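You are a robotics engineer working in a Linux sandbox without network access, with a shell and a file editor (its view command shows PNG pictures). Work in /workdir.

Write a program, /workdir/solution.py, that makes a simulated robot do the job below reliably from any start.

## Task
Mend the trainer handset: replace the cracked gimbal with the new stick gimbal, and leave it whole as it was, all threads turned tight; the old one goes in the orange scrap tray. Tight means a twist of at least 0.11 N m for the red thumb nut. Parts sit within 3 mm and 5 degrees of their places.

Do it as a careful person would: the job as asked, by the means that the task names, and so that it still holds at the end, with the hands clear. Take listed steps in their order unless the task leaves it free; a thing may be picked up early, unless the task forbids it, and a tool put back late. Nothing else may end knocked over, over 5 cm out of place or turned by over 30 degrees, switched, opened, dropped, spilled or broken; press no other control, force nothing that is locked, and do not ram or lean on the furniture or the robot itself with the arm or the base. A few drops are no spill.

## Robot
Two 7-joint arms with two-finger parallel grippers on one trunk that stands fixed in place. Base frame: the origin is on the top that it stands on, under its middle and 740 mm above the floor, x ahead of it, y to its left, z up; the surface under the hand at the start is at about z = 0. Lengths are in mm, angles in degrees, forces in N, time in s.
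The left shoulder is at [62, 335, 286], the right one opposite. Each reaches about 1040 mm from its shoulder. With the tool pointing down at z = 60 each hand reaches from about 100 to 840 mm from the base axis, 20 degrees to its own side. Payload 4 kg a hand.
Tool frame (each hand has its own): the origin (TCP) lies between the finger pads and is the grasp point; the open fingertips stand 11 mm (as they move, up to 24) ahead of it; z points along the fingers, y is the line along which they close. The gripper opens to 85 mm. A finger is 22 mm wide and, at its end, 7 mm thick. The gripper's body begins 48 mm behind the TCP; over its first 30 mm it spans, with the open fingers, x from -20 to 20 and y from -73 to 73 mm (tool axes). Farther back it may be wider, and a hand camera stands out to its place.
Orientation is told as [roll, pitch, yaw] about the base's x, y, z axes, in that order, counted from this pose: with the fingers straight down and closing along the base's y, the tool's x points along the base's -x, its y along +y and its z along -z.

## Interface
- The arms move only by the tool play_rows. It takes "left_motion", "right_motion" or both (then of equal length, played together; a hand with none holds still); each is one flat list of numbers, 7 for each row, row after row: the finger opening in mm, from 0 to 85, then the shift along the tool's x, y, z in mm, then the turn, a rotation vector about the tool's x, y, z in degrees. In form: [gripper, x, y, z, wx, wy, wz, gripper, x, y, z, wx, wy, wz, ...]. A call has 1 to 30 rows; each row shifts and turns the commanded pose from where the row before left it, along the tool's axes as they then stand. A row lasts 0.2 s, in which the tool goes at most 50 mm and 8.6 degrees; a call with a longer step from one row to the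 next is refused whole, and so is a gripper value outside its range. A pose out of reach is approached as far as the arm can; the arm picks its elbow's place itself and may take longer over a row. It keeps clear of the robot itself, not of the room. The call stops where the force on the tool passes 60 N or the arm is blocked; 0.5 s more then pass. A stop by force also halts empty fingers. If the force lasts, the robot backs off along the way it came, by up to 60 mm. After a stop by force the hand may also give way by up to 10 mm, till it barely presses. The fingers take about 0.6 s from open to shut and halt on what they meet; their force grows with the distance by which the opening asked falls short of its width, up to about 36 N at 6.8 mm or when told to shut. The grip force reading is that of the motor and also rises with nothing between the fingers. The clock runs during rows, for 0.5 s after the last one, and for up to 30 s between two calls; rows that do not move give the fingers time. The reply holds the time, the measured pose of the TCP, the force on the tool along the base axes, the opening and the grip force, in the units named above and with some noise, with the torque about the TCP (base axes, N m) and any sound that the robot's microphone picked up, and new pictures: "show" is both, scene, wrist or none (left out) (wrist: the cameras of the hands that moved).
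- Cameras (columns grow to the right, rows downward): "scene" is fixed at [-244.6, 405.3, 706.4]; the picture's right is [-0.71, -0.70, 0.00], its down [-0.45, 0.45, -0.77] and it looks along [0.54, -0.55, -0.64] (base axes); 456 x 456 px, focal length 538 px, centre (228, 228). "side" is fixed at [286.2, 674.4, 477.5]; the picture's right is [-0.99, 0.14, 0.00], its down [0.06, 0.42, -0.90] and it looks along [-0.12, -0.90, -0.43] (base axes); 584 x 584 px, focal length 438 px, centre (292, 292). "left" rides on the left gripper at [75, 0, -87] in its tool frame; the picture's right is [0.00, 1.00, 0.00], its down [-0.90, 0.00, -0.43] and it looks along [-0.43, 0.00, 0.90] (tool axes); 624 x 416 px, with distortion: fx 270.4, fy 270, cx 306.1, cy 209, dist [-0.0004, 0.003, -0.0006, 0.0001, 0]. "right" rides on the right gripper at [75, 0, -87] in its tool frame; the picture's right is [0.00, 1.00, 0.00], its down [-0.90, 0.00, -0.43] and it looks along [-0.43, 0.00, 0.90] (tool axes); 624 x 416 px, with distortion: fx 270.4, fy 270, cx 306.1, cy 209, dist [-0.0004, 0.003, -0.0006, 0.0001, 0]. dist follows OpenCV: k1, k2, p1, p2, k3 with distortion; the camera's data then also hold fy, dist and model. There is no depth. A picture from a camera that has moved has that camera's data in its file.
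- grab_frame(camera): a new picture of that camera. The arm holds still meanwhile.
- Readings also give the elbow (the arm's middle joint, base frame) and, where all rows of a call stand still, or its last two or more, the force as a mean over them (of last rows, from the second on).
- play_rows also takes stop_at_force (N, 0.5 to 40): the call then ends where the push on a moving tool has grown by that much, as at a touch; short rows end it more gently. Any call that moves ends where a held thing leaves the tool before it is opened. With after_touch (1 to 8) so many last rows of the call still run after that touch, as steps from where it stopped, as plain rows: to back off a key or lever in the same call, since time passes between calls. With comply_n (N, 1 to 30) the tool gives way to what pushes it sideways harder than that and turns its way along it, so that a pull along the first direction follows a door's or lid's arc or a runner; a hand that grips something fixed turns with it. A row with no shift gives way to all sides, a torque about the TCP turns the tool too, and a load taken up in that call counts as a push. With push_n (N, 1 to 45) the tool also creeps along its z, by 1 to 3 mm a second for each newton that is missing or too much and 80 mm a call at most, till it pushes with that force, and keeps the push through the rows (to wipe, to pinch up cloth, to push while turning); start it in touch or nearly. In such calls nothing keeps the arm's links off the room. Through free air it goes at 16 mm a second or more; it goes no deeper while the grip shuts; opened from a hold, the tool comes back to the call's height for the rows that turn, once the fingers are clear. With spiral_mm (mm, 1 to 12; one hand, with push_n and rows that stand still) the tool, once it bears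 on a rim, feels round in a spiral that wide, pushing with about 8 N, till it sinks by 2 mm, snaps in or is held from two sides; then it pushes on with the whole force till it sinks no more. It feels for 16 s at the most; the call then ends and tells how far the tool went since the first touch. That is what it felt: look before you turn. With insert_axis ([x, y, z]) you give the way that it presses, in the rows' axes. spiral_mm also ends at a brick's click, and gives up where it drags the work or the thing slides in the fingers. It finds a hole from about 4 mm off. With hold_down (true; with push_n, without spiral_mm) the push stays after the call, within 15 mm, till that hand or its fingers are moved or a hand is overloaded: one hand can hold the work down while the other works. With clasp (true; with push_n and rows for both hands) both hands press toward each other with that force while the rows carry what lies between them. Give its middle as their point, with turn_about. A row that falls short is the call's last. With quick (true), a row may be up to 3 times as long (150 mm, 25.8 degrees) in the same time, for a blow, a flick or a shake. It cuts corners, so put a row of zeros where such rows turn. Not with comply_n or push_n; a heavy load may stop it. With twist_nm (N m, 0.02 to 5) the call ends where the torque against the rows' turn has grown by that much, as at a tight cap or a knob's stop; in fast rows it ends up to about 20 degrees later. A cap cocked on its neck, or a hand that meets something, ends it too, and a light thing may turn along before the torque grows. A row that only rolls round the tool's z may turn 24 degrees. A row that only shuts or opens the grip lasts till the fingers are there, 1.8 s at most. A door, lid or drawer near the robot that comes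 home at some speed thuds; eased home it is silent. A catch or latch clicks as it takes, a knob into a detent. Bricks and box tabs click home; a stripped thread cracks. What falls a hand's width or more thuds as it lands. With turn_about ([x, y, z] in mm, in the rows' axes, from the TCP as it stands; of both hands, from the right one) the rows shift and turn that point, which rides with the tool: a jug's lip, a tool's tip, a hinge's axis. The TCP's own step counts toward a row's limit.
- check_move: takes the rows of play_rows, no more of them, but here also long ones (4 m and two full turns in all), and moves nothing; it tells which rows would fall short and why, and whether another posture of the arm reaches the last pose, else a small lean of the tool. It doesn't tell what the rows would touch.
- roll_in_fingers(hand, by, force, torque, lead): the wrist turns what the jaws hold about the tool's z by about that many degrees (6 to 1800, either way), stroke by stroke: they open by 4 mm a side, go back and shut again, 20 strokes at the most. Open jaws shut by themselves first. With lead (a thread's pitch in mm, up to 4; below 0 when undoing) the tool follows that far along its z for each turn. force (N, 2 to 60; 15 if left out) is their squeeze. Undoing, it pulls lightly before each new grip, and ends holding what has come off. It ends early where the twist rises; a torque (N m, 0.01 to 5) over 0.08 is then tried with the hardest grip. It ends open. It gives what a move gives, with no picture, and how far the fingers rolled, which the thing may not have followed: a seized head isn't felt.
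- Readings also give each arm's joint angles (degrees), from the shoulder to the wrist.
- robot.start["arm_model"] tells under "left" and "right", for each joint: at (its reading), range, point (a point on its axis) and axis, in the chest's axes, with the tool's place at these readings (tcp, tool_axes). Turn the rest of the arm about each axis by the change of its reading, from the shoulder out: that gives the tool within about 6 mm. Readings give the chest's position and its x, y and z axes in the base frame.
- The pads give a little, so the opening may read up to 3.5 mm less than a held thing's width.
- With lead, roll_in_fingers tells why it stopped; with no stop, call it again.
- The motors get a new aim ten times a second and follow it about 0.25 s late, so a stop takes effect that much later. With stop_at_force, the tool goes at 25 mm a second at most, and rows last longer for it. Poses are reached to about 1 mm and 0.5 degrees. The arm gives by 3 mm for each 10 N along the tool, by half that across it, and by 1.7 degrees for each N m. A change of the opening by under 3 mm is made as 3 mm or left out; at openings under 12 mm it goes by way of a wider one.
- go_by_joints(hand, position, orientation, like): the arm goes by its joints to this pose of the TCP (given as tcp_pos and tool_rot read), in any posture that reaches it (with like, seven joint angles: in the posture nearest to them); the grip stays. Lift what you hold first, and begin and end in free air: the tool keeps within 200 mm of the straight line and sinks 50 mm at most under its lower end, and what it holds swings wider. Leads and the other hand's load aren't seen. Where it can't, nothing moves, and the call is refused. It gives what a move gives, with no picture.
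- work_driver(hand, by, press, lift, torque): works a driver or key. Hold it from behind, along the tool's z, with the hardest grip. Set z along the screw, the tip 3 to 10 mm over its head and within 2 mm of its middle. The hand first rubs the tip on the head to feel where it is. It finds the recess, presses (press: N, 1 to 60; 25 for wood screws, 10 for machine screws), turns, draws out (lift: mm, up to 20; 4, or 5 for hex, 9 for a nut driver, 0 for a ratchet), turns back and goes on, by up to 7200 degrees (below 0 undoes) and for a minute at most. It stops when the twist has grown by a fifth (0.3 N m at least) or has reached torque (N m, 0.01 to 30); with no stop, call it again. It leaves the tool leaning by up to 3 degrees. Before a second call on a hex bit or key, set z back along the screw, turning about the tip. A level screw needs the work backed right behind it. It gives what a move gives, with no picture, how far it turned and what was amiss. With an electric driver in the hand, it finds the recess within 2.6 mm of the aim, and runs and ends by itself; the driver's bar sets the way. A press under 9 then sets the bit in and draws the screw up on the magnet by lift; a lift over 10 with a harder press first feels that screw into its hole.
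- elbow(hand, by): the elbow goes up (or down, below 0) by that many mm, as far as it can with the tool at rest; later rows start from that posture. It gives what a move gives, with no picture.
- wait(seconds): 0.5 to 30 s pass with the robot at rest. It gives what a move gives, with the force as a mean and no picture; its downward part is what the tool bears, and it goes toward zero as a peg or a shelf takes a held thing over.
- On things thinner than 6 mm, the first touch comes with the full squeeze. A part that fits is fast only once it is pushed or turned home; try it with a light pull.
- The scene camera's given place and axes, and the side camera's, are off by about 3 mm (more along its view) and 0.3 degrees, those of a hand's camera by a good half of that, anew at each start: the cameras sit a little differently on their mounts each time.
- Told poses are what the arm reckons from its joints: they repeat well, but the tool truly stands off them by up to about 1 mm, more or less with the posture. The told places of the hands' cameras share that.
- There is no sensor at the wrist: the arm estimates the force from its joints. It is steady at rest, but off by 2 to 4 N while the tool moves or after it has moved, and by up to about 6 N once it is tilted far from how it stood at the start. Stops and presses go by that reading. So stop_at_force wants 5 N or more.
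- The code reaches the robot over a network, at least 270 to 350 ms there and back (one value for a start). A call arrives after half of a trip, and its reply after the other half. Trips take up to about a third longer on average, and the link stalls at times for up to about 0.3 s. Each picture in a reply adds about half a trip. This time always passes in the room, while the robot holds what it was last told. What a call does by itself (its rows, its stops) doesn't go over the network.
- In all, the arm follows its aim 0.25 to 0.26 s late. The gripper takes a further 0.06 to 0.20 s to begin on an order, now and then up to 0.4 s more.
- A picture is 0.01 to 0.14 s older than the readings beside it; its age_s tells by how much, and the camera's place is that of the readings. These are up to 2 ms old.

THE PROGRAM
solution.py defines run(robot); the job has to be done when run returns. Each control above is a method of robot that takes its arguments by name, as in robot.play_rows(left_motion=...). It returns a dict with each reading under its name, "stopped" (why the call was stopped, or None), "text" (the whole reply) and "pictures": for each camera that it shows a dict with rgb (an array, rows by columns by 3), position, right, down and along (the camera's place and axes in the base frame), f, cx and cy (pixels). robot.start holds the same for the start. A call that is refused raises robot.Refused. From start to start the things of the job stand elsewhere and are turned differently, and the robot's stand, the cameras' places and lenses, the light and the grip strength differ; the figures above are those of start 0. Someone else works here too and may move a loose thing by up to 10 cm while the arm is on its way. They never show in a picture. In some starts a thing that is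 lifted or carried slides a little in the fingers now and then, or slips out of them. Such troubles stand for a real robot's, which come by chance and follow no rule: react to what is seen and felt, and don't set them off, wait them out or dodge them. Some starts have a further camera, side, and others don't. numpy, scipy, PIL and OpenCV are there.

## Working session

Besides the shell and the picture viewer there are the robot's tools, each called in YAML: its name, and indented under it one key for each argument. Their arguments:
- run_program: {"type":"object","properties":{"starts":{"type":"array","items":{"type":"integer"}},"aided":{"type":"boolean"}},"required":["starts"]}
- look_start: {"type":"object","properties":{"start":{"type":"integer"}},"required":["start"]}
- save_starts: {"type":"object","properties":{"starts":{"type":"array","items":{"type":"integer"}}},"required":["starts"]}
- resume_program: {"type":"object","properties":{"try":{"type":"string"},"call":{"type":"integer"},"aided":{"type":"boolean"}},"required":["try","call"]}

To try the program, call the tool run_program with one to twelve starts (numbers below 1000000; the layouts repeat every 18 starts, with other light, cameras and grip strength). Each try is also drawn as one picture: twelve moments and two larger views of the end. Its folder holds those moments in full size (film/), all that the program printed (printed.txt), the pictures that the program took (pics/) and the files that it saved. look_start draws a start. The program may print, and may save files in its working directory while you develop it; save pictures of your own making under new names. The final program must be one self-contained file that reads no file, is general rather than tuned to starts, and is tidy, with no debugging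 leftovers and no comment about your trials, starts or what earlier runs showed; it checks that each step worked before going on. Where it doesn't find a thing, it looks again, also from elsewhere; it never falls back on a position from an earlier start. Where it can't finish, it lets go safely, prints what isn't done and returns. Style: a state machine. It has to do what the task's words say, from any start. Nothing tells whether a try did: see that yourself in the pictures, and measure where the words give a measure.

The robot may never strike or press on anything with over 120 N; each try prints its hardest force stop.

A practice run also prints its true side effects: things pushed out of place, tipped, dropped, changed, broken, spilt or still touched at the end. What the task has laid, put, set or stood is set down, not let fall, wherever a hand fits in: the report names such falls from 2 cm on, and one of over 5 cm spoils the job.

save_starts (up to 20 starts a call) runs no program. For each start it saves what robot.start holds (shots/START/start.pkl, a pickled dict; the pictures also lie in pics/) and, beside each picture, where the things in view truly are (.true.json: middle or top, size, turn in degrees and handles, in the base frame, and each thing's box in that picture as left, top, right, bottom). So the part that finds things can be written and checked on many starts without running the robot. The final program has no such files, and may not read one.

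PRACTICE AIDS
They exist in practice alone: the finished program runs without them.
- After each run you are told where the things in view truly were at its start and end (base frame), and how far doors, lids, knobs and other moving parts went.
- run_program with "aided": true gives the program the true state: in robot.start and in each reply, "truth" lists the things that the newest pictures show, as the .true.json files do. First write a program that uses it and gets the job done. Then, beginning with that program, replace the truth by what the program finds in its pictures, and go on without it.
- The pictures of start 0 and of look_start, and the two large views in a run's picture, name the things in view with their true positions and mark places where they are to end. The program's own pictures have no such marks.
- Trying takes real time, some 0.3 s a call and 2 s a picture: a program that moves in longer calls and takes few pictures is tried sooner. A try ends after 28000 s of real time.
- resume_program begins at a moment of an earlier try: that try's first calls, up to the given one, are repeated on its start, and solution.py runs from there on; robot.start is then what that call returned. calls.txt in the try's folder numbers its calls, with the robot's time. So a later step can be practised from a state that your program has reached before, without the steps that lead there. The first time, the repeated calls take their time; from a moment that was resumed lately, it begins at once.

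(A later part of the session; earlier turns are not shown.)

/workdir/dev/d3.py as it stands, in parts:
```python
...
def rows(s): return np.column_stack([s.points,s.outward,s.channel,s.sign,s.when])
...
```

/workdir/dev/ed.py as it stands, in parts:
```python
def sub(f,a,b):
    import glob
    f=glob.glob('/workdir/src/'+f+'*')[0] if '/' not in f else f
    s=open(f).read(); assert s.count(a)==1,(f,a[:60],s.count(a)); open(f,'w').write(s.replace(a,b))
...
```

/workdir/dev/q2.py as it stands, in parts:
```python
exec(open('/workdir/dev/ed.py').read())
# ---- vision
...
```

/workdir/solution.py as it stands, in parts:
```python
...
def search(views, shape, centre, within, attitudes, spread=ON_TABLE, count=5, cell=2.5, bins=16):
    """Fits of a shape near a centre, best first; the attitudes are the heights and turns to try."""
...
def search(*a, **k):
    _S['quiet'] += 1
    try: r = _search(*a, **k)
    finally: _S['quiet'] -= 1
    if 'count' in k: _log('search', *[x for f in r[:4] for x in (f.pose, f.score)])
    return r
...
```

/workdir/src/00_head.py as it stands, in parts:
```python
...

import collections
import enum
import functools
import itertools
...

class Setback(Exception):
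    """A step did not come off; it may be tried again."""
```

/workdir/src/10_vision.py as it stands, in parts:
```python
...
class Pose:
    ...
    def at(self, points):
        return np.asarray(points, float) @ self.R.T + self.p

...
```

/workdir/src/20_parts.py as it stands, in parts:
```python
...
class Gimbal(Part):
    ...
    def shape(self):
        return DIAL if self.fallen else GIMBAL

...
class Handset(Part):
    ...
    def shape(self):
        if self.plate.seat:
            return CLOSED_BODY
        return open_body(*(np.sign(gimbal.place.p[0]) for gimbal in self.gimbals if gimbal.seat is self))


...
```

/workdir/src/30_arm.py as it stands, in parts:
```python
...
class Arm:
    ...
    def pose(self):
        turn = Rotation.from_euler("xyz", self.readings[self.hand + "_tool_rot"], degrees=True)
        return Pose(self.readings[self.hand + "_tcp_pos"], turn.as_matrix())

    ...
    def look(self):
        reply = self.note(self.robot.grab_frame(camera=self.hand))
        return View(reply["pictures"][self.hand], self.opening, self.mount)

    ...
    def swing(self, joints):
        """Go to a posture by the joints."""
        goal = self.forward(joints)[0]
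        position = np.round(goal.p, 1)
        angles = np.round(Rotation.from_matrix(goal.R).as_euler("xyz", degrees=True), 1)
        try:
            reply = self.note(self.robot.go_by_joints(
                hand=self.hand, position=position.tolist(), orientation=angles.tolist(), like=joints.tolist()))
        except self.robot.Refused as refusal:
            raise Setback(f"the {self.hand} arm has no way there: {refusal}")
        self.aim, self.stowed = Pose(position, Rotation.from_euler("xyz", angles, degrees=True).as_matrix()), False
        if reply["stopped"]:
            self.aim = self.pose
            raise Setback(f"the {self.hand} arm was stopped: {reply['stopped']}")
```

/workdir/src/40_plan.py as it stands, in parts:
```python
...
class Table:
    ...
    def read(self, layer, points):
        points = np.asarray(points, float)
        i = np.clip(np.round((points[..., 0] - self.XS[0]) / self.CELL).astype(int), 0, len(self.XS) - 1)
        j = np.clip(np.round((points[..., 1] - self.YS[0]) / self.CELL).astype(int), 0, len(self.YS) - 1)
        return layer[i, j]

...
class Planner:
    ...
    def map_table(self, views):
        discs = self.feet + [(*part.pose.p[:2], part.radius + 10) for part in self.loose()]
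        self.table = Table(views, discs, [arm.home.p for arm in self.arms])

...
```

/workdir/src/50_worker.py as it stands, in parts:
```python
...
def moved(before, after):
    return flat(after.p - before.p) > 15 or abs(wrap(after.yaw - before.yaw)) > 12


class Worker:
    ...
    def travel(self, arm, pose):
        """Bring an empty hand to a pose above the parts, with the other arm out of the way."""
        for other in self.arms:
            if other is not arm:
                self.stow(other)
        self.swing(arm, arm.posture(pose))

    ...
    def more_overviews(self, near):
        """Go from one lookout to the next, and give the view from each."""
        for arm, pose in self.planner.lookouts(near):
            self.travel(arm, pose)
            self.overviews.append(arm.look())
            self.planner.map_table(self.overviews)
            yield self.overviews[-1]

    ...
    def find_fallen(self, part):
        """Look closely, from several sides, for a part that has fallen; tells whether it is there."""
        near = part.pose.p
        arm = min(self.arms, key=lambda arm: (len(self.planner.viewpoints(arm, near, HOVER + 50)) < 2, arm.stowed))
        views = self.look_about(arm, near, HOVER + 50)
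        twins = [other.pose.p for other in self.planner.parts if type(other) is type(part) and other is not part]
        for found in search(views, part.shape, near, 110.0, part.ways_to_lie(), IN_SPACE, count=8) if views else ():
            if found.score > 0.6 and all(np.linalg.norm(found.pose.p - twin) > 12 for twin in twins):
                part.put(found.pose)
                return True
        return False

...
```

```bash
cd /workdir && cat dev/ed.py dev/shim.py dev/chaos.py dev/build.py; cat dev/ev.sh; grep -h "no way there" runs/021_start21/printed.txt | head -3
```

```text
def sub(f,a,b):
    import glob
    f=glob.glob('/workdir/src/'+f+'*')[0] if '/' not in f else f
    s=open(f).read(); assert s.count(a)==1,(f,a[:60],s.count(a)); open(f,'w').write(s.replace(a,b))
def cut(f,a,b,new):
    import glob
    f=glob.glob('/workdir/src/'+f+'*')[0] if '/' not in f else f
    s=open(f).read(); i=s.index(a); j=s.index(b,i+1) if b else len(s); open(f,'w').write(s[:i]+new+s[j:])

# ======== dev shim
import time as _time, traceback as _tb, pickle as _pk, zlib as _zl
np.set_printoptions(suppress=True, precision=1, linewidth=250)
_L = open('log.txt', 'w'); _S = dict(t=0.0, n=0, depth=0, pic=0, quiet=0, truth=None)
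def _fmt(v):
    if isinstance(v, Pose): return '<%.1f %.1f %.1f y%.1f%s>' % (*v.p, v.yaw, ' t%.1f' % v.tilt if v.tilt > .5 else '')
    if isinstance(v, Part): return v.name
    if isinstance(v, Arm): return v.hand
    if isinstance(v, (float, np.floating)): return '%.2f' % v
    if isinstance(v, (tuple, list)): return '(' + ','.join(_fmt(x) for x in v[:6]) + ')'
    if isinstance(v, (View, Shape)) or callable(v): return '.'
    return str(v)[:90]
def _log(*a):
    _L.write('%6.1f c%d %s%s\n' % (_S['t'], _S['n'], ' ' * _S['depth'], ' '.join(x if isinstance(x, str) else _fmt(x) for x in a))); _L.flush()
def _trace(cls, name, pre=True, quiet=False):
    f = getattr(cls, name)
    def g(self, *a, **k):
        if _S['quiet']: return f(self, *a, **k)
        if pre: _log(name, *a)
        _S['depth'] += 1; _S['quiet'] += quiet
        try: r = f(self, *a, **k)
        except Setback as e: _log('!!', str(e)); raise
        finally: _S['depth'] -= 1; _S['quiet'] -= quiet
        if r is not None and not isinstance(r, (View, State)): _log(name, '->', r)
        return r
    setattr(cls, name, g)
for _n in 'travel spot seek approach pick_up carry lower release set_down park bring_over insert fetch recover let_go look_past_load sits leave retrieve may_stay unscrew start_nut drive regrip tighten turned_along move_handset'.split():
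    if hasattr(Job, _n): _trace(Job if _n in Job.__dict__ else Worker, _n, quiet=_n == 'spot')
_search = search
def search(*a, **k):
    _S['quiet'] += 1
    try: r = _search(*a, **k)
    finally: _S['quiet'] -= 1
    if 'count' in k: _log('search', *[x for f in r[:4] for x in (f.pose, f.score)])
    return r
_trace(Worker, 'find_fallen'); _trace(Job, 'easier_place', quiet=True); _trace(Planner, 'plan', pre=False, quiet=True)
def _state(name):
    f = getattr(Job, name)
    def g(self):
        _log('=====', name.upper(), 'real %.0f' % (_time.time() - _S['t0']))
        keep = self.overviews; self.overviews = []
        for a in self.arms: a.robot = None; a.readings.pop('pictures', None)
        open('state_%04d_%s.pkl' % (_S['n'], name), 'wb').write(_zl.compress(_pk.dumps(_plain(self))))
        for a in self.arms: a.robot = _S['robot']
        self.overviews = keep
        return f(self)
    setattr(Job, name, g)
def _plain(j):
    P = lambda p: None if p is None else (p.p.tolist(), p.R.tolist())
    ps = j.planner.parts; t = j.planner.table
    return dict(parts=[(P(p.place), ps.index(p.seat) if p.seat else None) for p in ps], main=j.arms.index(j.main) if j.main else None,
                arms=[(a.mount if a.mount is None else a.mount.tolist(), a.stowed, P(a.home), a.stow_joints.tolist(), a.grip) for a in j.arms], side=j.cracked_side, origin=P(j.origin),
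                tight=[ps.index(n) for n in j.tight], table=t and (np.packbits(t.room > 0).tobytes(), np.packbits(t.indoors > 0).tobytes()))
for _s in list(State)[:-1]: _state(_s.name.lower())
_fit = fit
def fit(views, shape, guess, *a, **k):
    r = _fit(views, shape, guess, *a, **k)
    if not _S['quiet']:
        d = guess.inverse() @ r.pose
        _log('fit', {id(PLATE): 'PLATE', id(CLOSED_BODY): 'CLOSED', id(NUT): 'NUT', id(GIMBAL): 'GIMBAL', id(TRAY): 'TRAY', id(DIAL): 'DIAL'}.get(id(shape), 'BODY'), r.pose, 'd', str(d.p), str(turn_of(d.R)), 'score %.2f seen %.2f' % (r.score, r.seen))
    return r
_cal = calibrate
def calibrate(*a):
    r = _cal(*a); _log('calibrate', str(np.round(r[0], 2).tolist()), r[1]); return r
_dam = damage
def damage(*a):
    r = _dam(*a); _log('damage %.3f' % r); return r
class _Proxy:
    def __init__(s, r): s._r = r; s.start = r.start; s.Refused = r.Refused; s.last = {}
    def __getattr__(s, name):
        def call(**k):
            r = getattr(s._r, name)(**k); _S['n'] += 1; _S['t'] = r.get('t', _S['t'])
            h = k.get('hand') or k.get('camera') or ('left' if 'left_motion' in k else 'right')
            if name == 'grab_frame':
                _log('look', h)
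                for i, t in enumerate(x for x in r.get('truth') or () if 'centre' in x and x['name'] != 'leaflet'):
                    line = '%s %s y%s t%s' % (t['name'], t['centre'], t['yaw'], t['tilt'])
                    if line not in s.last: _log('   TRUE', line)
                    s.last[line] = 1
            else:
                o = {a: b for a, b in k.items() if a in ('stop_at_force', 'twist_nm', 'push_n', 'spiral_mm')}
                _log('.', name[:4], h[0], str(len(k.get(h + '_motion', ())) // 7), str(list(o.values()) or ''), str(r[h + '_tcp_pos']), str(r[h + '_tool_rot']), 'F', str(r[h + '_force']), 'M', str(r[h + '_torque'][2]),
                     'w', str(r[h + '_grip_width']), 'j3 %.0f j7 %.0f' % (r[h + '_joint angles'][2], r[h + '_joint angles'][6]), 'STOP ' + r['stopped'][:150] if r['stopped'] else '', str(r.get('sound') or r.get('sounds') or ''))
            return r
        return call
def run(robot):
    _S['t0'] = _time.time(); _S['robot'] = _Proxy(robot)
    try: Job(_S['robot']).run()
    except Exception: print(_tb.format_exc()[-900:]); _log(_tb.format_exc())
    print('sim %.0f real %.0f calls %d' % (_S['t'], _time.time() - _S['t0'], _S['n']))
# ======== dev: let parts fall on purpose, to practise the recovery
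_rng = np.random.default_rng(); _budget = collections.Counter(); _carry = Worker.carry
def _chaos(self, goal):
    part, arm, hold, _ = self.load
    inbound = flat(goal.p - self.handset.pose.p) < 70
    key = id(part), inbound
    if not part.fallen and part is not self.handset and _budget[key] < (2 if inbound else 1):
        way = self.planner.route(arm, part, hold, arm.aim @ hold.inverse(), goal)[1]
        lift = arm.line_to(way[0], 6)
        dense = [p for a, b in zip(way, way[1:]) for p in arm.line_to(b, 5, a)]
        path = lift + dense
        risky = [k for k, p in enumerate(path) if any(part.gap(o, p @ hold.inverse()) < 5 for o in self.planner.loose(part)) and (k >= len(lift) or k % 2)]
        if risky:
            _budget[key] += 1; k = int(_rng.choice(risky))
            if k < len(lift): before, after = lift[:k], [path[min(k, len(lift) - 1)], path[min(k + 1, len(lift) - 1)]]
            else:
                k -= len(lift); arm.glide(way[0], step=6.0); k = max(0, k - 2)
                before = dense[k % 4:k + 1:4]; after = [dense[min(k + i, len(dense) - 1)] for i in (4, 8)]
            if len(before) > 20: arm.play(before[:-10]); before = before[-10:]
            motion = []
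            for pose, g in [(p, 0.0) for p in before] + [(after[0], part.grasp.width + 18), (after[1], 0.0)]:
                step = arm.aim.inverse() @ pose; shift, turn = np.round([step.p, turn_of(step.R)], 1)
                arm.aim = arm.aim @ Pose(shift, rotation(turn)); motion += [g, *(TOOL_DOWN @ shift).tolist(), *(TOOL_DOWN @ turn).tolist()]
            _log('DROP', part, 'at', self.handset.pose.inverse() @ after[0] @ hold.inverse())
            arm.note(arm.robot.play_rows(**{arm.hand + '_motion': motion})); arm.aim = arm.pose
            raise Setback('dropped ' + part.name[:7])
    return _carry(self, goal)
Worker.carry = _chaos
import sys,glob
src=''.join(open(f).read() for f in sorted(glob.glob('/workdir/src/*.py')))
for f in sys.argv[1:]: src+='\n'+open(f).read()
open('/workdir/solution.py','w').write(src); compile(src,'solution.py','exec'); print(len(src.splitlines()),'lines')
for s in "$@"; do echo "== $s"; grep "=====\|!!" /workdir/runs/$s/log.txt | sed 's/  */ /g' | awk '{$1="";print}' | uniq | cut -c1-48 | sed 's/ real.*//; s/===== //' | awk -v p="" '{k=$2; if(k=="!!"||k!=p) printf "%s;",$0; if(k!="!!") p=k}'; echo; done
UNDO_NUTS: the right arm has no way there: it found no way there; nothing moved
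UNDO_NUTS: the right arm has no way there: it found no way there; nothing moved
UNDO_NUTS: the right arm has no way there: it found no way there; nothing moved
```

```bash
cd /workdir && cat dev/v.py dev/lg.py dev/drops.py; ls runs | tail -15; du -sh runs; df -h . | tail -1
```

```text
import glob, pickle, sys, json, time, os
exec(''.join(open(f).read() for f in sorted(glob.glob('/workdir/src/*.py'))))
np.set_printoptions(suppress=True,precision=2,linewidth=200)
def load(run,i):
    f=glob.glob(f'/workdir/runs/{run}{"" if "start" in run else "*"}/snap_{i:03d}_*')[0]; return pickle.load(open(f,'rb'))
def view_of(s,mount=np.zeros(6),h='left'): return View(s['pic'],s['state'][h+'_grip_width'],mount)
def pic_of(png):
    p=json.load(open(png[:-4]+'.json')); p['rgb']=cv2.imread(png)[...,::-1]; return p
def draw(view,items,scale=2,crop=None,gamma=0.75,text=None):
    im=(255*(view.image[...,:3]/255)**gamma); im[view.clear==0]=im[view.clear==0]*0.7+np.array([60,0,60])
    im=cv2.resize(im.clip(0,255).astype(np.uint8),None,fx=scale,fy=scale,interpolation=cv2.INTER_CUBIC)
    for shape,pose in items:
        m=match_edges(view,shape,pose,2)
        if not len(m.points): continue
        px=view.project(pose.at(m.points)); e=np.abs(np.sum((px-m.pixels)*m.normals,1))
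        for p,f,d in zip(px,m.found,e):
            cv2.circle(im,tuple(np.round(((p+.5)*scale-.5)*16).astype(int)),20,(0,255,0) if f and d<1 else (255,255,0) if f else (255,0,255),-1,cv2.LINE_AA,4)
    if crop is not None:
        l,t,r,b=[int(c*scale) for c in crop]; im=np.ascontiguousarray(im[max(t,0):b,max(l,0):r])
    if text: cv2.putText(im,text,(3,14),0,.5,(255,255,0),1,cv2.LINE_AA)
    return im
def sheet(ims,cols,out='/workdir/dev/a.png'):
    h=max(i.shape[0] for i in ims); w=max(i.shape[1] for i in ims); M=np.zeros((h*((len(ims)+cols-1)//cols),w*cols,3),np.uint8)
    for k,i in enumerate(ims): M[k//cols*h:k//cols*h+i.shape[0],k%cols*w:k%cols*w+i.shape[1]]=i
    cv2.imwrite(out,M[...,::-1])
TRUE={0:[(257,-80,-40),(85,73,155),(335,-306,-79),(543,10,-91)],1:[(193,-27,-91),(342,103,-85),(221,-295,-128),(594,-93,-97)],2:[(275,296,136),(25,217,-86),(43,521,-73),None],
3:[(191,167,-110),(148,345,12),(187,-194,-69),(531,208,-97)],4:[(186,36,-106),(262,230,-16),(190,-170,-60),(497,-7,-94)],5:[(276,11,-68),(120,96,-51),(317,-227,-93),(551,115,-86)],
6:[(228,-463,14),(235,-71,-62),(481,-368,-73),(479,-73,-50)],7:[(200,-5,-38),(258,288,158),(295,-251,-52),(553,75,-96)],8:[(278,87,-120),(247,243,105),(250,-173,-62),(578,70,-91)],
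9:[(315,127,-97),(135,-22,-58),(220,-147,-94),(543,191,-91)],10:[(272,-52,-129),(177,120,65),(252,-329,-81),(548,-85,-86)],11:[(213,-148,-82),(236,53,85),(342,-347,-113),(549,60,-107)],
12:[(276,148,-102),(166,389,142),(151,-130,-83),(549,-20,-103)],13:[(302,56,-73),(382,284,-69),(186,-176,-72),(606,62,-94)],14:[(191,-34,-112),(129,195,-117),(374,-312,-96),(480,11,-86)],
15:[(198,-33,-68),(439,9,-71),(409,-120,-74),(594,58,-90)],16:[(237,4,23),(85,154,54),(255,336,39),None],17:[(192,-67,-35),(253,187,141),(297,-273,-127),(498,121,-93)]}
def survey_views(n):
    d=glob.glob(f'/workdir/runs/01[23]_start{n}')[0]; out=[]
    for f in sorted(glob.glob(d+'/pics/*.png')):
        if '000_' in f and ('left' in f or 'right' in f) or ('scene' in f and '000_' not in f): continue
        v=View(pic_of(f),85); v.name=f.split('/')[-1][:-4]; out.append(v)
    return out
LAY=[0,1,2,3,22,5,6,7,8,9,10,11,12,13,14,15,16,17]
def logged(run,call):
    """(View without mask opening, hand pose, opening) of the look that was call number `call` in a logged try."""
    import re
    d=glob.glob(f'/workdir/runs/{run}')[0]; looks=[]; last={}; mount={}
    for line in open(d+'/log.txt'):
        m=re.match(r'\s*[\d.]+ c(\d+) +\. \w+ (\w) \d+ .*?(\[[^\]]*,[^\]]*\]) (\[[^\]]*,[^\]]*\]) F .* w ([\d.-]+)',line)
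        if m: last[m[2]]=(Pose(eval(m[3]),Rotation.from_euler('xyz',eval(m[4]),degrees=True).as_matrix()),float(m[5]))
        m=re.search(r'calibrate (\[.*?\])',line)
        if m: mount[looks[-1][1]]=np.array(eval(m[1]))
        m=re.match(r'\s*[\d.]+ c(\d+) +look (\w+)\s*$',line)
        if m: looks.append((int(m[1]),m[2],*last.get(m[2][0],(None,85))))
    files=[f for f in sorted(glob.glob(d+'/pics/*.png'),key=lambda f:int(f.split('/')[-1].split('_')[0])) if '/000_' not in f]
    k=[l[0] for l in looks].index(call); _,h,pose,w=looks[k]
    return View(pic_of(files[k]),w,mount.get(h)),pose,w
def fits_in_log(run,kind,minscore=0.3):
    import re
    out=[]; seen=set()
    for line in open(glob.glob(f'/workdir/runs/{run}')[0]+'/log.txt'):
        m=re.match(r'\s*[\d.]+ c(\d+) +fit (\w+) <([\d.-]+) ([\d.-]+) ([\d.-]+) y([\d.-]+).*score ([\d.]+)',line)
        if m and m[2]==kind and float(m[7])>minscore and m[1] not in seen: seen.add(m[1]); out.append((int(m[1]),Pose.level(*map(float,m.groups()[2:6]))))
    return out
def fit_dims(items,build,x0,spread=ON_TABLE,reaches=(4,3,2,2)):
    """items: (view, pose). Alternates pose fits and shape parameter fits."""
    x=np.array(x0,float); poses=[p for _,p in items]
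    for reach in reaches:
        sh=build(x); poses=[fit([v],sh,p,spread,(reach,2)).pose for (v,_),p in zip(items,poses)]
        ms=[match_edges(v,sh,p,reach) for (v,_),p in zip(items,poses)]
        idx=[[int(np.argmin(np.abs(sh.points-q).sum(1))) for q in m.points] for m in ms]
        free=np.flatnonzero(spread); n=len(x)
        def err(y):
            s=build(y[:n]); out=[]
            for k,(m,i,p) in enumerate(zip(ms,idx,poses)):
                c=np.zeros(6); c[free]=y[n+k*len(free):n+(k+1)*len(free)]
                out.append(edge_errors(m._replace(points=s.points[i]),p.nudged(c)))
            return np.concatenate(out+[0.05*y[n:],0.05*(y[:n]-x0)])
        r=least_squares(err,np.r_[x,np.zeros(len(items)*len(free))],loss='soft_l1',f_scale=0.5,max_nfev=8); x=r.x[:n]
    sh=build(x); fs=[fit([v],sh,p,spread) for (v,_),p in zip(items,poses)]
    print('dims',x,'rms',np.sqrt(np.mean(np.minimum(r.fun**2,4))).round(2),'scores',np.round([f.score for f in fs],2))
    return x,fs
def looks_after(run,call,n=4):
    import re
    cs=[int(m[1]) for l in open(f'/workdir/runs/{run}/log.txt') for m in [re.match(r'\s*[\d.]+ c(\d+) +look \w+\s*$',l)] if m and int(m[1])>call]
    return cs[:n]
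def crop_at(v,p,r,q):
    c=v.project(np.array(p,float)[None])[0]; x=int(np.clip(c[0],r,624-r)); y=int(np.clip(c[1],q,416-q)); return (x-r,y-q,x+r,y+q)
import sys,re
# usage: lg.py run from to [drop-regex]
run,a,b=sys.argv[1],int(sys.argv[2]),int(sys.argv[3]); drop=sys.argv[4] if len(sys.argv)>4 else None
for l in open(f'/workdir/runs/{run}/log.txt'):
    m=re.match(r'\s*[\d.]+ c(\d+) ',l)
    if m and a<=int(m[1])<=b:
        l=re.sub(r' +',' ',l.strip()); l=l.split(' ',1)[1]
        if drop and re.search(drop,l): continue
        l=re.sub(r' j3 -?\d+ j7 -?\d+','',l).replace(', ',' ').replace('. play ','').replace('handset faceplate','plate').replace('red thumb ','').replace('.0 ',' ').replace('.0]',']').replace('score ','s').replace('seen ','v')
        print(l[:190])
import re,glob,sys
for f in sorted(glob.glob(f'/workdir/runs/{sys.argv[1]}_*/log.txt')):
    L=[re.sub(r' +',' ',l.strip()) for l in open(f)]; print('==',f.split('/')[-2])
    for i,l in enumerate(L):
        m=re.match(r'[\d.]+ c(\d+) DROP (\w+).* at <(.*)>',l)
        if m:
            tr=se=ms=''; 
            for k in L[i+1:i+70]:
                key={'thumb':'nut','faceplate':'plate','cracked':'cracked|old','new':'spare|new|gimbal'}[m[2]]
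                t=re.search(r'TRUE (%s)\w* (.*)'%key,k)
                if t and not tr: tr=t[2].replace(',','').replace('.0','')
                s=re.search(r'search <(.*?)> ([\d.]+)',k)
                if s and not se: se=re.sub(r'\.\d','',s[1])+' s'+s[2]
                if 'may_stay ->' in k and not ms: ms=k.split()[-1][0]
                if se and ms: break
            print(' c'+m[1],m[2][:5],'@',' '.join(re.sub(r'\.\d','',m[3]).split()[:3]),'| true',tr,'| est',se,ms)
020_start22
020_start3
020_start6
020_start7
020_start9
021_start19
021_start20
021_start21
021_start23
021_start26
021_start27
021_start28
021_start30
021_start31
021_start35
2.5G	runs
/dev/vda        252G  4.0G   78G   5% /
```

```bash
cd /workdir && cp -r src src_v021 && cat > /tmp/e.py <<'EOF'
exec(open('/workdir/dev/ed.py').read())
sub('00','''class Setback(Exception):
    """A step did not come off; it may be tried again."""
''','''class Setback(Exception):
    """A step did not come off; it may be tried again."""


class NoWay(Setback):
    """The robot refused a move, and nothing has moved."""
''')
sub('00','import collections\n','import collections\nimport contextlib\n')
sub('30','raise Setback(f"the {self.hand} arm has no way there','raise NoWay(f"the {self.hand} arm has no way there')
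sub('50','''            self.travel(arm, pose)
            views.append(arm.look())
        return views''','''            with contextlib.suppress(NoWay):
                self.travel(arm, pose)
                views.append(arm.look())
        return views''')
sub('50','''            self.travel(arm, pose)
            self.overviews.append(arm.look())
            self.planner.map_table(self.overviews)
            yield self.overviews[-1]''','''            with contextlib.suppress(NoWay):
                self.travel(arm, pose)
                self.overviews.append(arm.look())
                self.planner.map_table(self.overviews)
                yield self.overviews[-1]''')
sub('50','twins = [other.pose.p for other','face = part.shape.points.mean(axis=0)\n        twins = [other.pose.at(face) for other')
sub('50','np.linalg.norm(found.pose.p - twin) > 12','np.linalg.norm(found.pose.at(face) - twin) > part.radius')
EOF
python /tmp/e.py && python dev/build.py dev/shim.py; python dev/lg.py 021_start21 0 2000 | grep -B8 -m1 "no way"
```

```text
1853 lines
c178 TRUE nut [33 186 10] y103 t90
c178 travel right <89.4 187.7 175 y162.2>
c179 . go_b r 0 [89.3 188.1 175.3] [-0.1 0 162.2] F [0.4 0.4 -0.4] M 0.06 w 12.1
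c180 look right
c180 travel right <89.4 187.7 225 y-148.8>
c181 . go_b r 0 [89.9 187.6 225.5] [0 0.1 -148.8] F [0.8 -0.1 -0.4] M -0.09 w 12.1
c182 look right
c182 travel right <89.4 187.7 175 y-103.3>
c182 !! the right arm has no way there: it found no way there; nothing moved
```

run_program:
  starts: [36,37,38,39,40,41,42,43,44,45,46,47]

```text
start 36: the program ran to its end; ended at 1292 s after 777 calls; force stops 0; side effects: none; picture: runs/022_start36/film.png
truly, at the start (base frame, mm): blue handset body middle [265.0, -69.0, 27.0], turned -40.0 degrees; stick gimbal middle [221.0, -49.0, 40.0], turned -40.0 degrees; stick gimbal middle [85.0, 73.0, 26.0], turned 155.0 degrees; handset faceplate middle [257.0, -80.0, 48.0], turned -40.0 degrees; red thumb nut middle [224.0, -119.0, 48.0], turned -40.0 degrees; red thumb nut middle [290.0, -41.0, 48.0], turned -40.0 degrees; cracked gimbal middle [292.0, -110.0, 40.0], turned -40.0 degrees; orange scrap tray top [335.0, -306.0, 4.0], turned 101.0 degrees; leaflet middle [543.0, 10.0, 133.0], turned -91.0 degrees; orange scrap tray middle [335.0, -306.0, 15.0], turned -79.0 degrees
truly, at the end (base frame, mm): blue handset body middle [264.0, -71.0, 27.0], turned -40.0 degrees; stick gimbal middle [220.0, -51.0, 40.0], turned -40.0 degrees; stick gimbal middle [291.0, -112.0, 40.0], turned 50.0 degrees; handset faceplate middle [256.0, -81.0, 48.0], turned -40.0 degrees; red thumb nut middle [223.0, -120.0, 48.0], turned 111.0 degrees; red thumb nut middle [289.0, -42.0, 48.0], turned 119.0 degrees; cracked gimbal middle [335.0, -307.0, 30.0], turned -79.0 degrees; orange scrap tray top [335.0, -306.0, 4.0], turned 101.0 degrees
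LIFT_PLATE: the right hand was stopped: stopped in row 11 (right hand): the held thing left the tool; the commanded pose is now the measured one
The handset is mended.
sim 1292 real 2681 calls 777

start 37: the program ran to its end; ended at 1200 s after 720 calls; force stops 0; side effects: none; picture: runs/022_start37/film.png
truly, at the start (base frame, mm): blue handset body middle [207.0, -27.0, 27.0], turned -91.0 degrees; stick gimbal middle [194.0, 20.0, 40.0], turned -91.0 degrees; stick gimbal middle [342.0, 103.0, 26.0], turned -85.0 degrees; handset faceplate middle [193.0, -27.0, 48.0], turned -91.0 degrees; red thumb nut middle [142.0, -26.0, 48.0], turned -91.0 degrees; red thumb nut middle [244.0, -27.0, 48.0], turned -91.0 degrees; cracked gimbal middle [193.0, -74.0, 40.0], turned -91.0 degrees; orange scrap tray top [221.0, -295.0, 4.0], turned 52.0 degrees; leaflet middle [594.0, -93.0, 133.0], turned -97.0 degrees; orange scrap tray middle [221.0, -295.0, 15.0], turned -128.0 degrees
truly, at the end (base frame, mm): blue handset body middle [225.0, -49.0, 27.0], turned -110.0 degrees; stick gimbal middle [228.0, 0.0, 40.0], turned -110.0 degrees; stick gimbal middle [196.0, -89.0, 40.0], turned -110.0 degrees; handset faceplate middle [212.0, -45.0, 48.0], turned -110.0 degrees; red thumb nut middle [164.0, -27.0, 48.0], turned 132.0 degrees; red thumb nut middle [260.0, -61.0, 48.0], turned -10.0 degrees; cracked gimbal middle [221.0, -294.0, 30.0], turned -83.0 degrees; orange scrap tray top [221.0, -295.0, 4.0], turned 52.0 degrees
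MAKE_ROOM: the left hand was stopped: stopped in row 2 (left hand): the held thing left the tool; the commanded pose is now the measured one
FIT_NEW: the new gimbal has moved
The handset is mended.
sim 1200 real 2321 calls 720

start 38: the program ran to its end; ended at 1315 s after 749 calls; force stops 0; side effects: none; picture: runs/022_start38/film.png
truly, at the start (base frame, mm): blue handset body middle [266.0, 287.0, 27.0], turned 136.0 degrees; stick gimbal middle [309.0, 264.0, 40.0], turned 136.0 degrees; stick gimbal middle [25.0, 217.0, 26.0], turned -86.0 degrees; handset faceplate middle [275.0, 296.0, 48.0], turned 136.0 degrees; red thumb nut middle [310.0, 333.0, 48.0], turned 136.0 degrees; red thumb nut middle [240.0, 260.0, 48.0], turned 136.0 degrees; cracked gimbal middle [241.0, 329.0, 40.0], turned 136.0 degrees; orange scrap tray top [43.0, 521.0, 4.0], turned -73.0 degrees
truly, at the end (base frame, mm): blue handset body middle [261.0, 262.0, 27.0], turned 121.0 degrees; stick gimbal middle [296.0, 229.0, 40.0], turned 121.0 degrees; stick gimbal middle [248.0, 309.0, 40.0], turned -59.0 degrees; handset faceplate middle [272.0, 269.0, 48.0], turned 121.0 degrees; red thumb nut middle [316.0, 295.0, 48.0], turned -77.0 degrees; red thumb nut middle [229.0, 243.0, 48.0], turned -69.0 degrees; cracked gimbal middle [41.0, 517.0, 30.0], turned -118.0 degrees; orange scrap tray top [43.0, 521.0, 4.0], turned -73.0 degrees
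SCRAP_OLD: the left arm has no way there: it found no way there; nothing moved
SCRAP_OLD: the scrap tray is not where it was
FIT_NEW: the new gimbal has moved
The handset is mended.
sim 1315 real 2442 calls 748

start 39: the program ran to its end; ended at 1169 s after 683 calls; force stops 0; side effects: none; picture: runs/022_start39/film.png
truly, at the start (base frame, mm): blue handset body middle [204.0, 162.0, 27.0], turned -110.0 degrees; stick gimbal middle [207.0, 211.0, 40.0], turned -110.0 degrees; stick gimbal middle [148.0, 345.0, 26.0], turned 12.0 degrees; handset faceplate middle [191.0, 167.0, 48.0], turned -110.0 degrees; red thumb nut middle [143.0, 184.0, 48.0], turned -110.0 degrees; red thumb nut middle [239.0, 149.0, 48.0], turned -110.0 degrees; cracked gimbal middle [175.0, 122.0, 40.0], turned -110.0 degrees; orange scrap tray top [187.0, -194.0, 4.0], turned 111.0 degrees; leaflet middle [531.0, 208.0, 133.0], turned -97.0 degrees
truly, at the end (base frame, mm): blue handset body middle [200.0, 158.0, 27.0], turned -128.0 degrees; stick gimbal middle [218.0, 203.0, 40.0], turned -128.0 degrees; stick gimbal middle [160.0, 129.0, 40.0], turned -38.0 degrees; handset faceplate middle [189.0, 165.0, 48.0], turned -128.0 degrees; red thumb nut middle [149.0, 197.0, 48.0], turned 163.0 degrees; red thumb nut middle [230.0, 135.0, 48.0], turned 13.0 degrees; cracked gimbal middle [186.0, -191.0, 30.0], turned -160.0 degrees; orange scrap tray top [187.0, -194.0, 4.0], turned 111.0 degrees
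The handset is mended.
sim 1168 real 2235 calls 683

start 40: the program ran to its end; ended at 1153 s after 676 calls; force stops 0; side effects: none; picture: runs/022_start40/film.png
truly, at the start (base frame, mm): blue handset body middle [199.0, 32.0, 27.0], turned -106.0 degrees; stick gimbal middle [199.0, 81.0, 40.0], turned -106.0 degrees; stick gimbal middle [262.0, 230.0, 26.0], turned -16.0 degrees; handset faceplate middle [186.0, 36.0, 48.0], turned -106.0 degrees; red thumb nut middle [137.0, 50.0, 48.0], turned -106.0 degrees; red thumb nut middle [235.0, 21.0, 48.0], turned -106.0 degrees; cracked gimbal middle [173.0, -9.0, 40.0], turned -106.0 degrees; orange scrap tray top [191.0, -170.0, 4.0], turned 120.0 degrees; leaflet middle [497.0, -7.0, 133.0], turned -94.0 degrees; orange scrap tray middle [191.0, -170.0, 15.0], turned -60.0 degrees
truly, at the end (base frame, mm): blue handset body middle [199.0, 32.0, 27.0], turned -107.0 degrees; stick gimbal middle [199.0, 81.0, 40.0], turned -107.0 degrees; stick gimbal middle [173.0, -9.0, 40.0], turned -106.0 degrees; handset faceplate middle [186.0, 36.0, 48.0], turned -106.0 degrees; red thumb nut middle [138.0, 51.0, 48.0], turned 33.0 degrees; red thumb nut middle [235.0, 21.0, 48.0], turned 102.0 degrees; cracked gimbal middle [190.0, -169.0, 30.0], turned -105.0 degrees; orange scrap tray top [191.0, -170.0, 4.0], turned 120.0 degrees
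FIT_PLATE: the faceplate has moved
The handset is mended.
sim 1153 real 2199 calls 676

start 41: the program ran to its end; ended at 1141 s after 674 calls; force stops 0; side effects: none; picture: runs/022_start41/film.png
truly, at the start (base frame, mm): blue handset body middle [289.0, 16.0, 27.0], turned -68.0 degrees; stick gimbal middle [259.0, 54.0, 40.0], turned -68.0 degrees; stick gimbal middle [120.0, 96.0, 26.0], turned -51.0 degrees; handset faceplate middle [276.0, 11.0, 48.0], turned -68.0 degrees; red thumb nut middle [229.0, -8.0, 48.0], turned -68.0 degrees; red thumb nut middle [324.0, 30.0, 48.0], turned -68.0 degrees; cracked gimbal middle [294.0, -33.0, 40.0], turned -68.0 degrees; orange scrap tray top [317.0, -227.0, 4.0], turned 87.0 degrees; leaflet middle [551.0, 115.0, 133.0], turned -86.0 degrees; orange scrap tray middle [317.0, -227.0, 15.0], turned -93.0 degrees
truly, at the end (base frame, mm): blue handset body middle [289.0, 18.0, 27.0], turned -68.0 degrees; stick gimbal middle [259.0, 56.0, 40.0], turned -68.0 degrees; stick gimbal middle [294.0, -30.0, 40.0], turned -68.0 degrees; handset faceplate middle [276.0, 13.0, 48.0], turned -68.0 degrees; red thumb nut middle [229.0, -6.0, 48.0], turned 91.0 degrees; red thumb nut middle [324.0, 32.0, 48.0], turned 83.0 degrees; cracked gimbal middle [318.0, -223.0, 30.0], turned -93.0 degrees; orange scrap tray top [317.0, -227.0, 4.0], turned 87.0 degrees
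The handset is mended.
sim 1140 real 2232 calls 674

start 42: the program ran to its end; ended at 1228 s after 733 calls; force stops 0; side effects: none; picture: runs/022_start42/film.png
truly, at the start (base frame, mm): blue handset body middle [225.0, -450.0, 27.0], turned 14.0 degrees; stick gimbal middle [183.0, -474.0, 40.0], turned 14.0 degrees; stick gimbal middle [235.0, -71.0, 26.0], turned -62.0 degrees; handset faceplate middle [228.0, -463.0, 48.0], turned 14.0 degrees; red thumb nut middle [241.0, -512.0, 48.0], turned 14.0 degrees; red thumb nut middle [216.0, -413.0, 48.0], turned 14.0 degrees; cracked gimbal middle [274.0, -451.0, 40.0], turned 14.0 degrees; orange scrap tray top [481.0, -368.0, 4.0], turned 107.0 degrees; leaflet middle [479.0, -73.0, 133.0], turned -50.0 degrees; orange scrap tray middle [481.0, -368.0, 15.0], turned -73.0 degrees
truly, at the end (base frame, mm): blue handset body middle [223.0, -449.0, 27.0], turned 14.0 degrees; stick gimbal middle [181.0, -474.0, 40.0], turned 14.0 degrees; stick gimbal middle [272.0, -451.0, 40.0], turned -166.0 degrees; handset faceplate middle [227.0, -463.0, 48.0], turned 14.0 degrees; red thumb nut middle [239.0, -512.0, 48.0], turned -109.0 degrees; red thumb nut middle [214.0, -413.0, 48.0], turned -91.0 degrees; cracked gimbal middle [483.0, -367.0, 30.0], turned 17.0 degrees; orange scrap tray top [481.0, -368.0, 4.0], turned 107.0 degrees
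FIT_NEW: the right hand was stopped: stopped in row 6 (right hand): the held thing left the tool; the commanded pose is now the measured one
The handset is mended.
sim 1228 real 2318 calls 733

start 43: the program ran to its end; ended at 1180 s after 659 calls; force stops 0; side effects: none; picture: runs/022_start43/film.png
truly, at the start (base frame, mm): blue handset body middle [209.0, 5.0, 27.0], turned -38.0 degrees; stick gimbal middle [163.0, 24.0, 40.0], turned -38.0 degrees; stick gimbal middle [258.0, 288.0, 26.0], turned 158.0 degrees; handset faceplate middle [200.0, -5.0, 48.0], turned -38.0 degrees; red thumb nut middle [169.0, -45.0, 48.0], turned -38.0 degrees; red thumb nut middle [232.0, 35.0, 48.0], turned -38.0 degrees; cracked gimbal middle [237.0, -34.0, 40.0], turned -38.0 degrees; orange scrap tray top [295.0, -251.0, 4.0], turned 128.0 degrees; leaflet middle [553.0, 75.0, 133.0], turned -96.0 degrees; orange scrap tray middle [295.0, -251.0, 15.0], turned -52.0 degrees
truly, at the end (base frame, mm): blue handset body middle [230.0, 13.0, 27.0], turned -45.0 degrees; stick gimbal middle [187.0, 37.0, 40.0], turned -45.0 degrees; stick gimbal middle [253.0, -30.0, 40.0], turned 135.0 degrees; handset faceplate middle [220.0, 3.0, 48.0], turned -45.0 degrees; red thumb nut middle [184.0, -32.0, 48.0], turned 110.0 degrees; red thumb nut middle [256.0, 40.0, 48.0], turned 136.0 degrees; cracked gimbal middle [293.0, -250.0, 30.0], turned -52.0 degrees; orange scrap tray top [295.0, -251.0, 4.0], turned 128.0 degrees
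FIT_PLATE: the faceplate is not where it was
The handset is mended.
sim 1180 real 2205 calls 659

start 44: the program ran to its end; ended at 1163 s after 660 calls; force stops 0; side effects: none; picture: runs/022_start44/film.png
truly, at the start (base frame, mm): blue handset body middle [290.0, 80.0, 27.0], turned -120.0 degrees; stick gimbal middle [302.0, 127.0, 40.0], turned -120.0 degrees; stick gimbal middle [247.0, 243.0, 26.0], turned 105.0 degrees; handset faceplate middle [278.0, 87.0, 48.0], turned -120.0 degrees; red thumb nut middle [234.0, 112.0, 48.0], turned -120.0 degrees; red thumb nut middle [322.0, 61.0, 48.0], turned -120.0 degrees; cracked gimbal middle [255.0, 46.0, 40.0], turned -120.0 degrees; orange scrap tray top [250.0, -173.0, 4.0], turned 118.0 degrees; leaflet middle [578.0, 70.0, 133.0], turned -91.0 degrees; orange scrap tray middle [250.0, -173.0, 15.0], turned -62.0 degrees
truly, at the end (base frame, mm): blue handset body middle [291.0, 80.0, 27.0], turned -120.0 degrees; stick gimbal middle [302.0, 128.0, 40.0], turned -120.0 degrees; stick gimbal middle [255.0, 47.0, 40.0], turned 60.0 degrees; handset faceplate middle [280.0, 87.0, 48.0], turned -120.0 degrees; red thumb nut middle [235.0, 113.0, 48.0], turned 24.0 degrees; red thumb nut middle [323.0, 61.0, 48.0], turned 25.0 degrees; cracked gimbal middle [260.0, -168.0, 30.0], turned -151.0 degrees
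The handset is mended.
sim 1162 real 2297 calls 660

start 45: the program ran to its end; ended at 1182 s after 744 calls; force stops 0; side effects: none; picture: runs/022_start45/film.png
truly, at the start (base frame, mm): blue handset body middle [328.0, 126.0, 27.0], turned -97.0 degrees; stick gimbal middle [320.0, 174.0, 40.0], turned -97.0 degrees; stick gimbal middle [135.0, -22.0, 26.0], turned -58.0 degrees; handset faceplate middle [315.0, 127.0, 48.0], turned -97.0 degrees; red thumb nut middle [264.0, 134.0, 48.0], turned -97.0 degrees; red thumb nut middle [365.0, 121.0, 48.0], turned -97.0 degrees; cracked gimbal middle [309.0, 81.0, 40.0], turned -97.0 degrees; orange scrap tray top [220.0, -147.0, 4.0], turned 86.0 degrees; leaflet middle [543.0, 191.0, 133.0], turned -91.0 degrees; orange scrap tray middle [220.0, -147.0, 15.0], turned -94.0 degrees
truly, at the end (base frame, mm): blue handset body middle [328.0, 125.0, 27.0], turned -97.0 degrees; stick gimbal middle [320.0, 173.0, 40.0], turned -97.0 degrees; stick gimbal middle [309.0, 80.0, 40.0], turned -7.0 degrees; handset faceplate middle [315.0, 126.0, 48.0], turned -97.0 degrees; red thumb nut middle [264.0, 133.0, 48.0], turned 15.0 degrees; red thumb nut middle [366.0, 121.0, 48.0], turned 49.0 degrees; cracked gimbal middle [219.0, -151.0, 30.0], turned -94.0 degrees; orange scrap tray top [220.0, -147.0, 4.0], turned 86.0 degrees
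The handset is mended.
sim 1182 real 2343 calls 744

start 46: the program ran to its end; ended at 1155 s after 665 calls; force stops 0; side effects: none; picture: runs/022_start46/film.png
truly, at the start (base frame, mm): blue handset body middle [283.0, -60.0, 27.0], turned -129.0 degrees; stick gimbal middle [302.0, -15.0, 40.0], turned -129.0 degrees; stick gimbal middle [177.0, 120.0, 26.0], turned 65.0 degrees; handset faceplate middle [272.0, -52.0, 48.0], turned -129.0 degrees; red thumb nut middle [233.0, -20.0, 48.0], turned -129.0 degrees; red thumb nut middle [312.0, -83.0, 48.0], turned -129.0 degrees; cracked gimbal middle [243.0, -88.0, 40.0], turned -129.0 degrees; orange scrap tray top [252.0, -329.0, 4.0], turned 99.0 degrees; leaflet middle [548.0, -85.0, 133.0], turned -86.0 degrees; orange scrap tray middle [252.0, -329.0, 15.0], turned -81.0 degrees
truly, at the end (base frame, mm): blue handset body middle [284.0, -62.0, 27.0], turned -143.0 degrees; stick gimbal middle [313.0, -22.0, 40.0], turned -143.0 degrees; stick gimbal middle [239.0, -79.0, 40.0], turned 37.0 degrees; handset faceplate middle [276.0, -51.0, 48.0], turned -143.0 degrees; red thumb nut middle [245.0, -10.0, 48.0], turned -21.0 degrees; red thumb nut middle [307.0, -91.0, 48.0], turned 53.0 degrees; cracked gimbal middle [253.0, -330.0, 30.0], turned -126.0 degrees; orange scrap tray top [252.0, -329.0, 4.0], turned 99.0 degrees
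The handset is mended.
sim 1155 real 2234 calls 665

start 47: the program ran to its end; ended at 1213 s after 711 calls; force stops 0; side effects: none; picture: runs/022_start47/film.png
truly, at the start (base frame, mm): blue handset body middle [226.0, -147.0, 27.0], turned -82.0 degrees; stick gimbal middle [206.0, -102.0, 40.0], turned -82.0 degrees; stick gimbal middle [237.0, 53.0, 26.0], turned 85.0 degrees; handset faceplate middle [213.0, -148.0, 48.0], turned -82.0 degrees; red thumb nut middle [162.0, -156.0, 48.0], turned -82.0 degrees; red thumb nut middle [263.0, -141.0, 48.0], turned -82.0 degrees; cracked gimbal middle [219.0, -195.0, 40.0], turned -82.0 degrees; orange scrap tray top [341.0, -347.0, 4.0], turned 67.0 degrees; leaflet middle [549.0, 60.0, 133.0], turned -107.0 degrees; orange scrap tray middle [341.0, -347.0, 15.0], turned -113.0 degrees
truly, at the end (base frame, mm): blue handset body middle [225.0, -146.0, 27.0], turned -100.0 degrees; stick gimbal middle [219.0, -98.0, 40.0], turned -100.0 degrees; stick gimbal middle [204.0, -190.0, 40.0], turned 80.0 degrees; handset faceplate middle [211.0, -144.0, 48.0], turned -100.0 degrees; red thumb nut middle [161.0, -136.0, 48.0], turned -168.0 degrees; red thumb nut middle [262.0, -153.0, 48.0], turned -15.0 degrees; cracked gimbal middle [341.0, -346.0, 30.0], turned -68.0 degrees; orange scrap tray top [341.0, -347.0, 4.0], turned 67.0 degrees
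The handset is mended.
sim 1213 real 2336 calls 711
```

View /workdir/runs/022_start37/film.png

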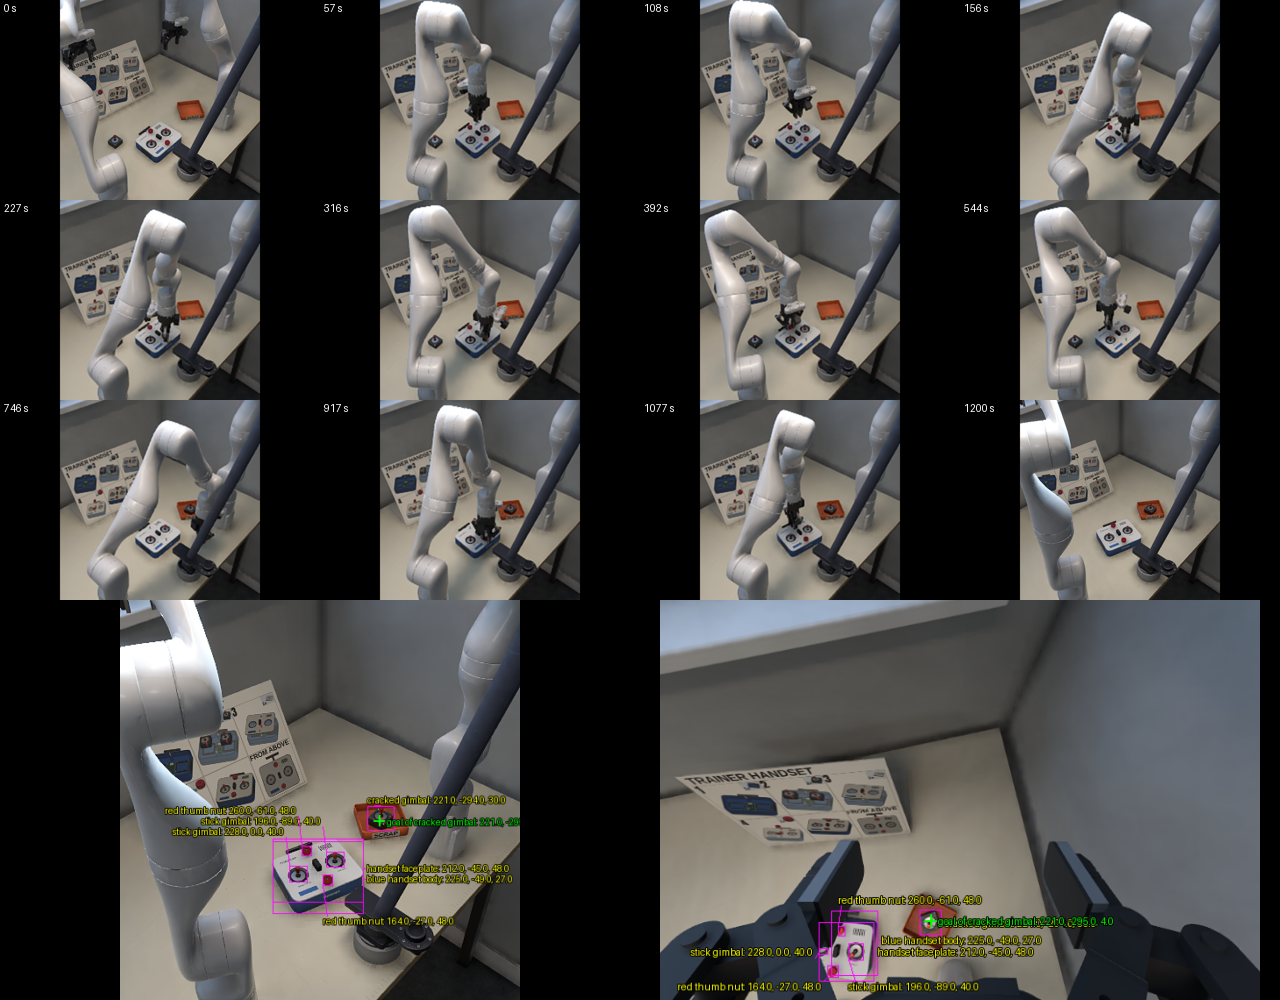

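```bash
cd /workdir && cp solution.py old/solution_022.py && cat > dev/tight.py <<'EOF'
import re,glob,sys
# the last strokes of each tighten: twist read (M), opening, and how far the handset went along
for f in sorted(glob.glob(f'/workdir/runs/{sys.argv[1]}_*/log.txt')):
    L=[re.sub(r' +',' ',l.strip()) for l in open(f)]; out=[]; rows=[]; on=False; cur=''
    for l in L:
        if ' tighten ' in l: on=True; rows=[]; cur=''
        m=re.search(r'\. play .* M ([\d.-]+) w ([\d.]+)',l)
        if on and m: rows.append([float(m[1]),float(m[2]),None])
        m=re.search(r'turned_along -> ([\d.-]+)',l)
        if on and m: rows[-1][2]=float(m[1])
        if on and 'drive -> True' in l:
            r=rows[-1]; k=[x for x in rows[-8:-2] if x[2] is not None] or rows[-3:-1]; base=sorted(x[0] for x in k)[len(k)//2]
            cur+='%.2f(%+.2f) w%.1f a%.0f; '%(r[0],r[0]-base,r[1],r[2])
        if on and (' sits ->' in l or '!!' in l): on=False; out.append(cur+l.split()[-1])
    print(f.split('/')[-2][4:],' | '.join(out))
EOF
python dev/tight.py 022
```

```text
start36 0.23(+0.07) w20.3 a7; 0.14(-0.16) w20.7 a4; True | 0.48(+0.26) w20.3 a8; 0.54(+0.06) w20.7 a9; True
start37 0.21(+0.27) w20.9 a6; 0.15(+0.03) w20.9 a3; True | 0.20(+0.00) w22.1 a1; 0.11(-0.09) w20.4 a4; True
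start38 0.15(+0.10) w20.3 a4; 0.10(-0.05) w21.6 a0; True | 0.05(-0.01) w20.3 a11; 0.33(+0.28) w22.1 a-0; True
start39 -0.10(-0.07) w20.4 a7; 0.17(+0.27) w21.8 a-0; True | 0.07(+0.12) w20.4 a4; 0.26(+0.10) w20.7 a4; True
start40 0.11(+0.09) w20.5 a10; -0.01(-0.16) w20.9 a4; True | 0.45(+0.41) w20.5 a7; 0.08(-0.30) w22.0 a0; True
start41 -0.08(-0.08) w20.5 a9; 0.22(+0.01) w20.5 a10; True | 0.28(+0.15) w20.5 a6; 0.32(+0.04) w20.5 a9; True
start42 0.36(+0.20) w21.5 a0; 0.42(-0.10) w20.9 a4; True | -0.03(-0.13) w20.3 a6; 0.25(+0.25) w20.3 a3; True
start43 0.25(+0.22) w20.4 a6; 0.28(+0.22) w20.8 a6; True | 0.13(+0.05) w20.4 a10; 0.17(+0.16) w21.6 a3; True
start44 0.06(-0.03) w20.4 a5; 0.30(+0.09) w20.7 a6; True | 0.11(+0.04) w20.4 a5; 0.24(+0.16) w20.7 a8; True
start45 0.31(+0.02) w20.8 a9; 0.19(+0.11) w21.7 a0; True | 0.20(+0.28) w20.5 a3; 0.15(-0.05) w22.0 a0; True
start46 0.23(+0.11) w20.4 a4; 0.24(-0.05) w21.6 a2; True | 0.22(+0.11) w20.4 a8; 0.30(+0.06) w21.6 a0; True
start47 0.20(+0.02) w20.4 a5; 0.39(+0.19) w21.6 a1; True | 0.22(+0.07) w20.4 a7; 0.27(+0.05) w21.6 a0; True
```

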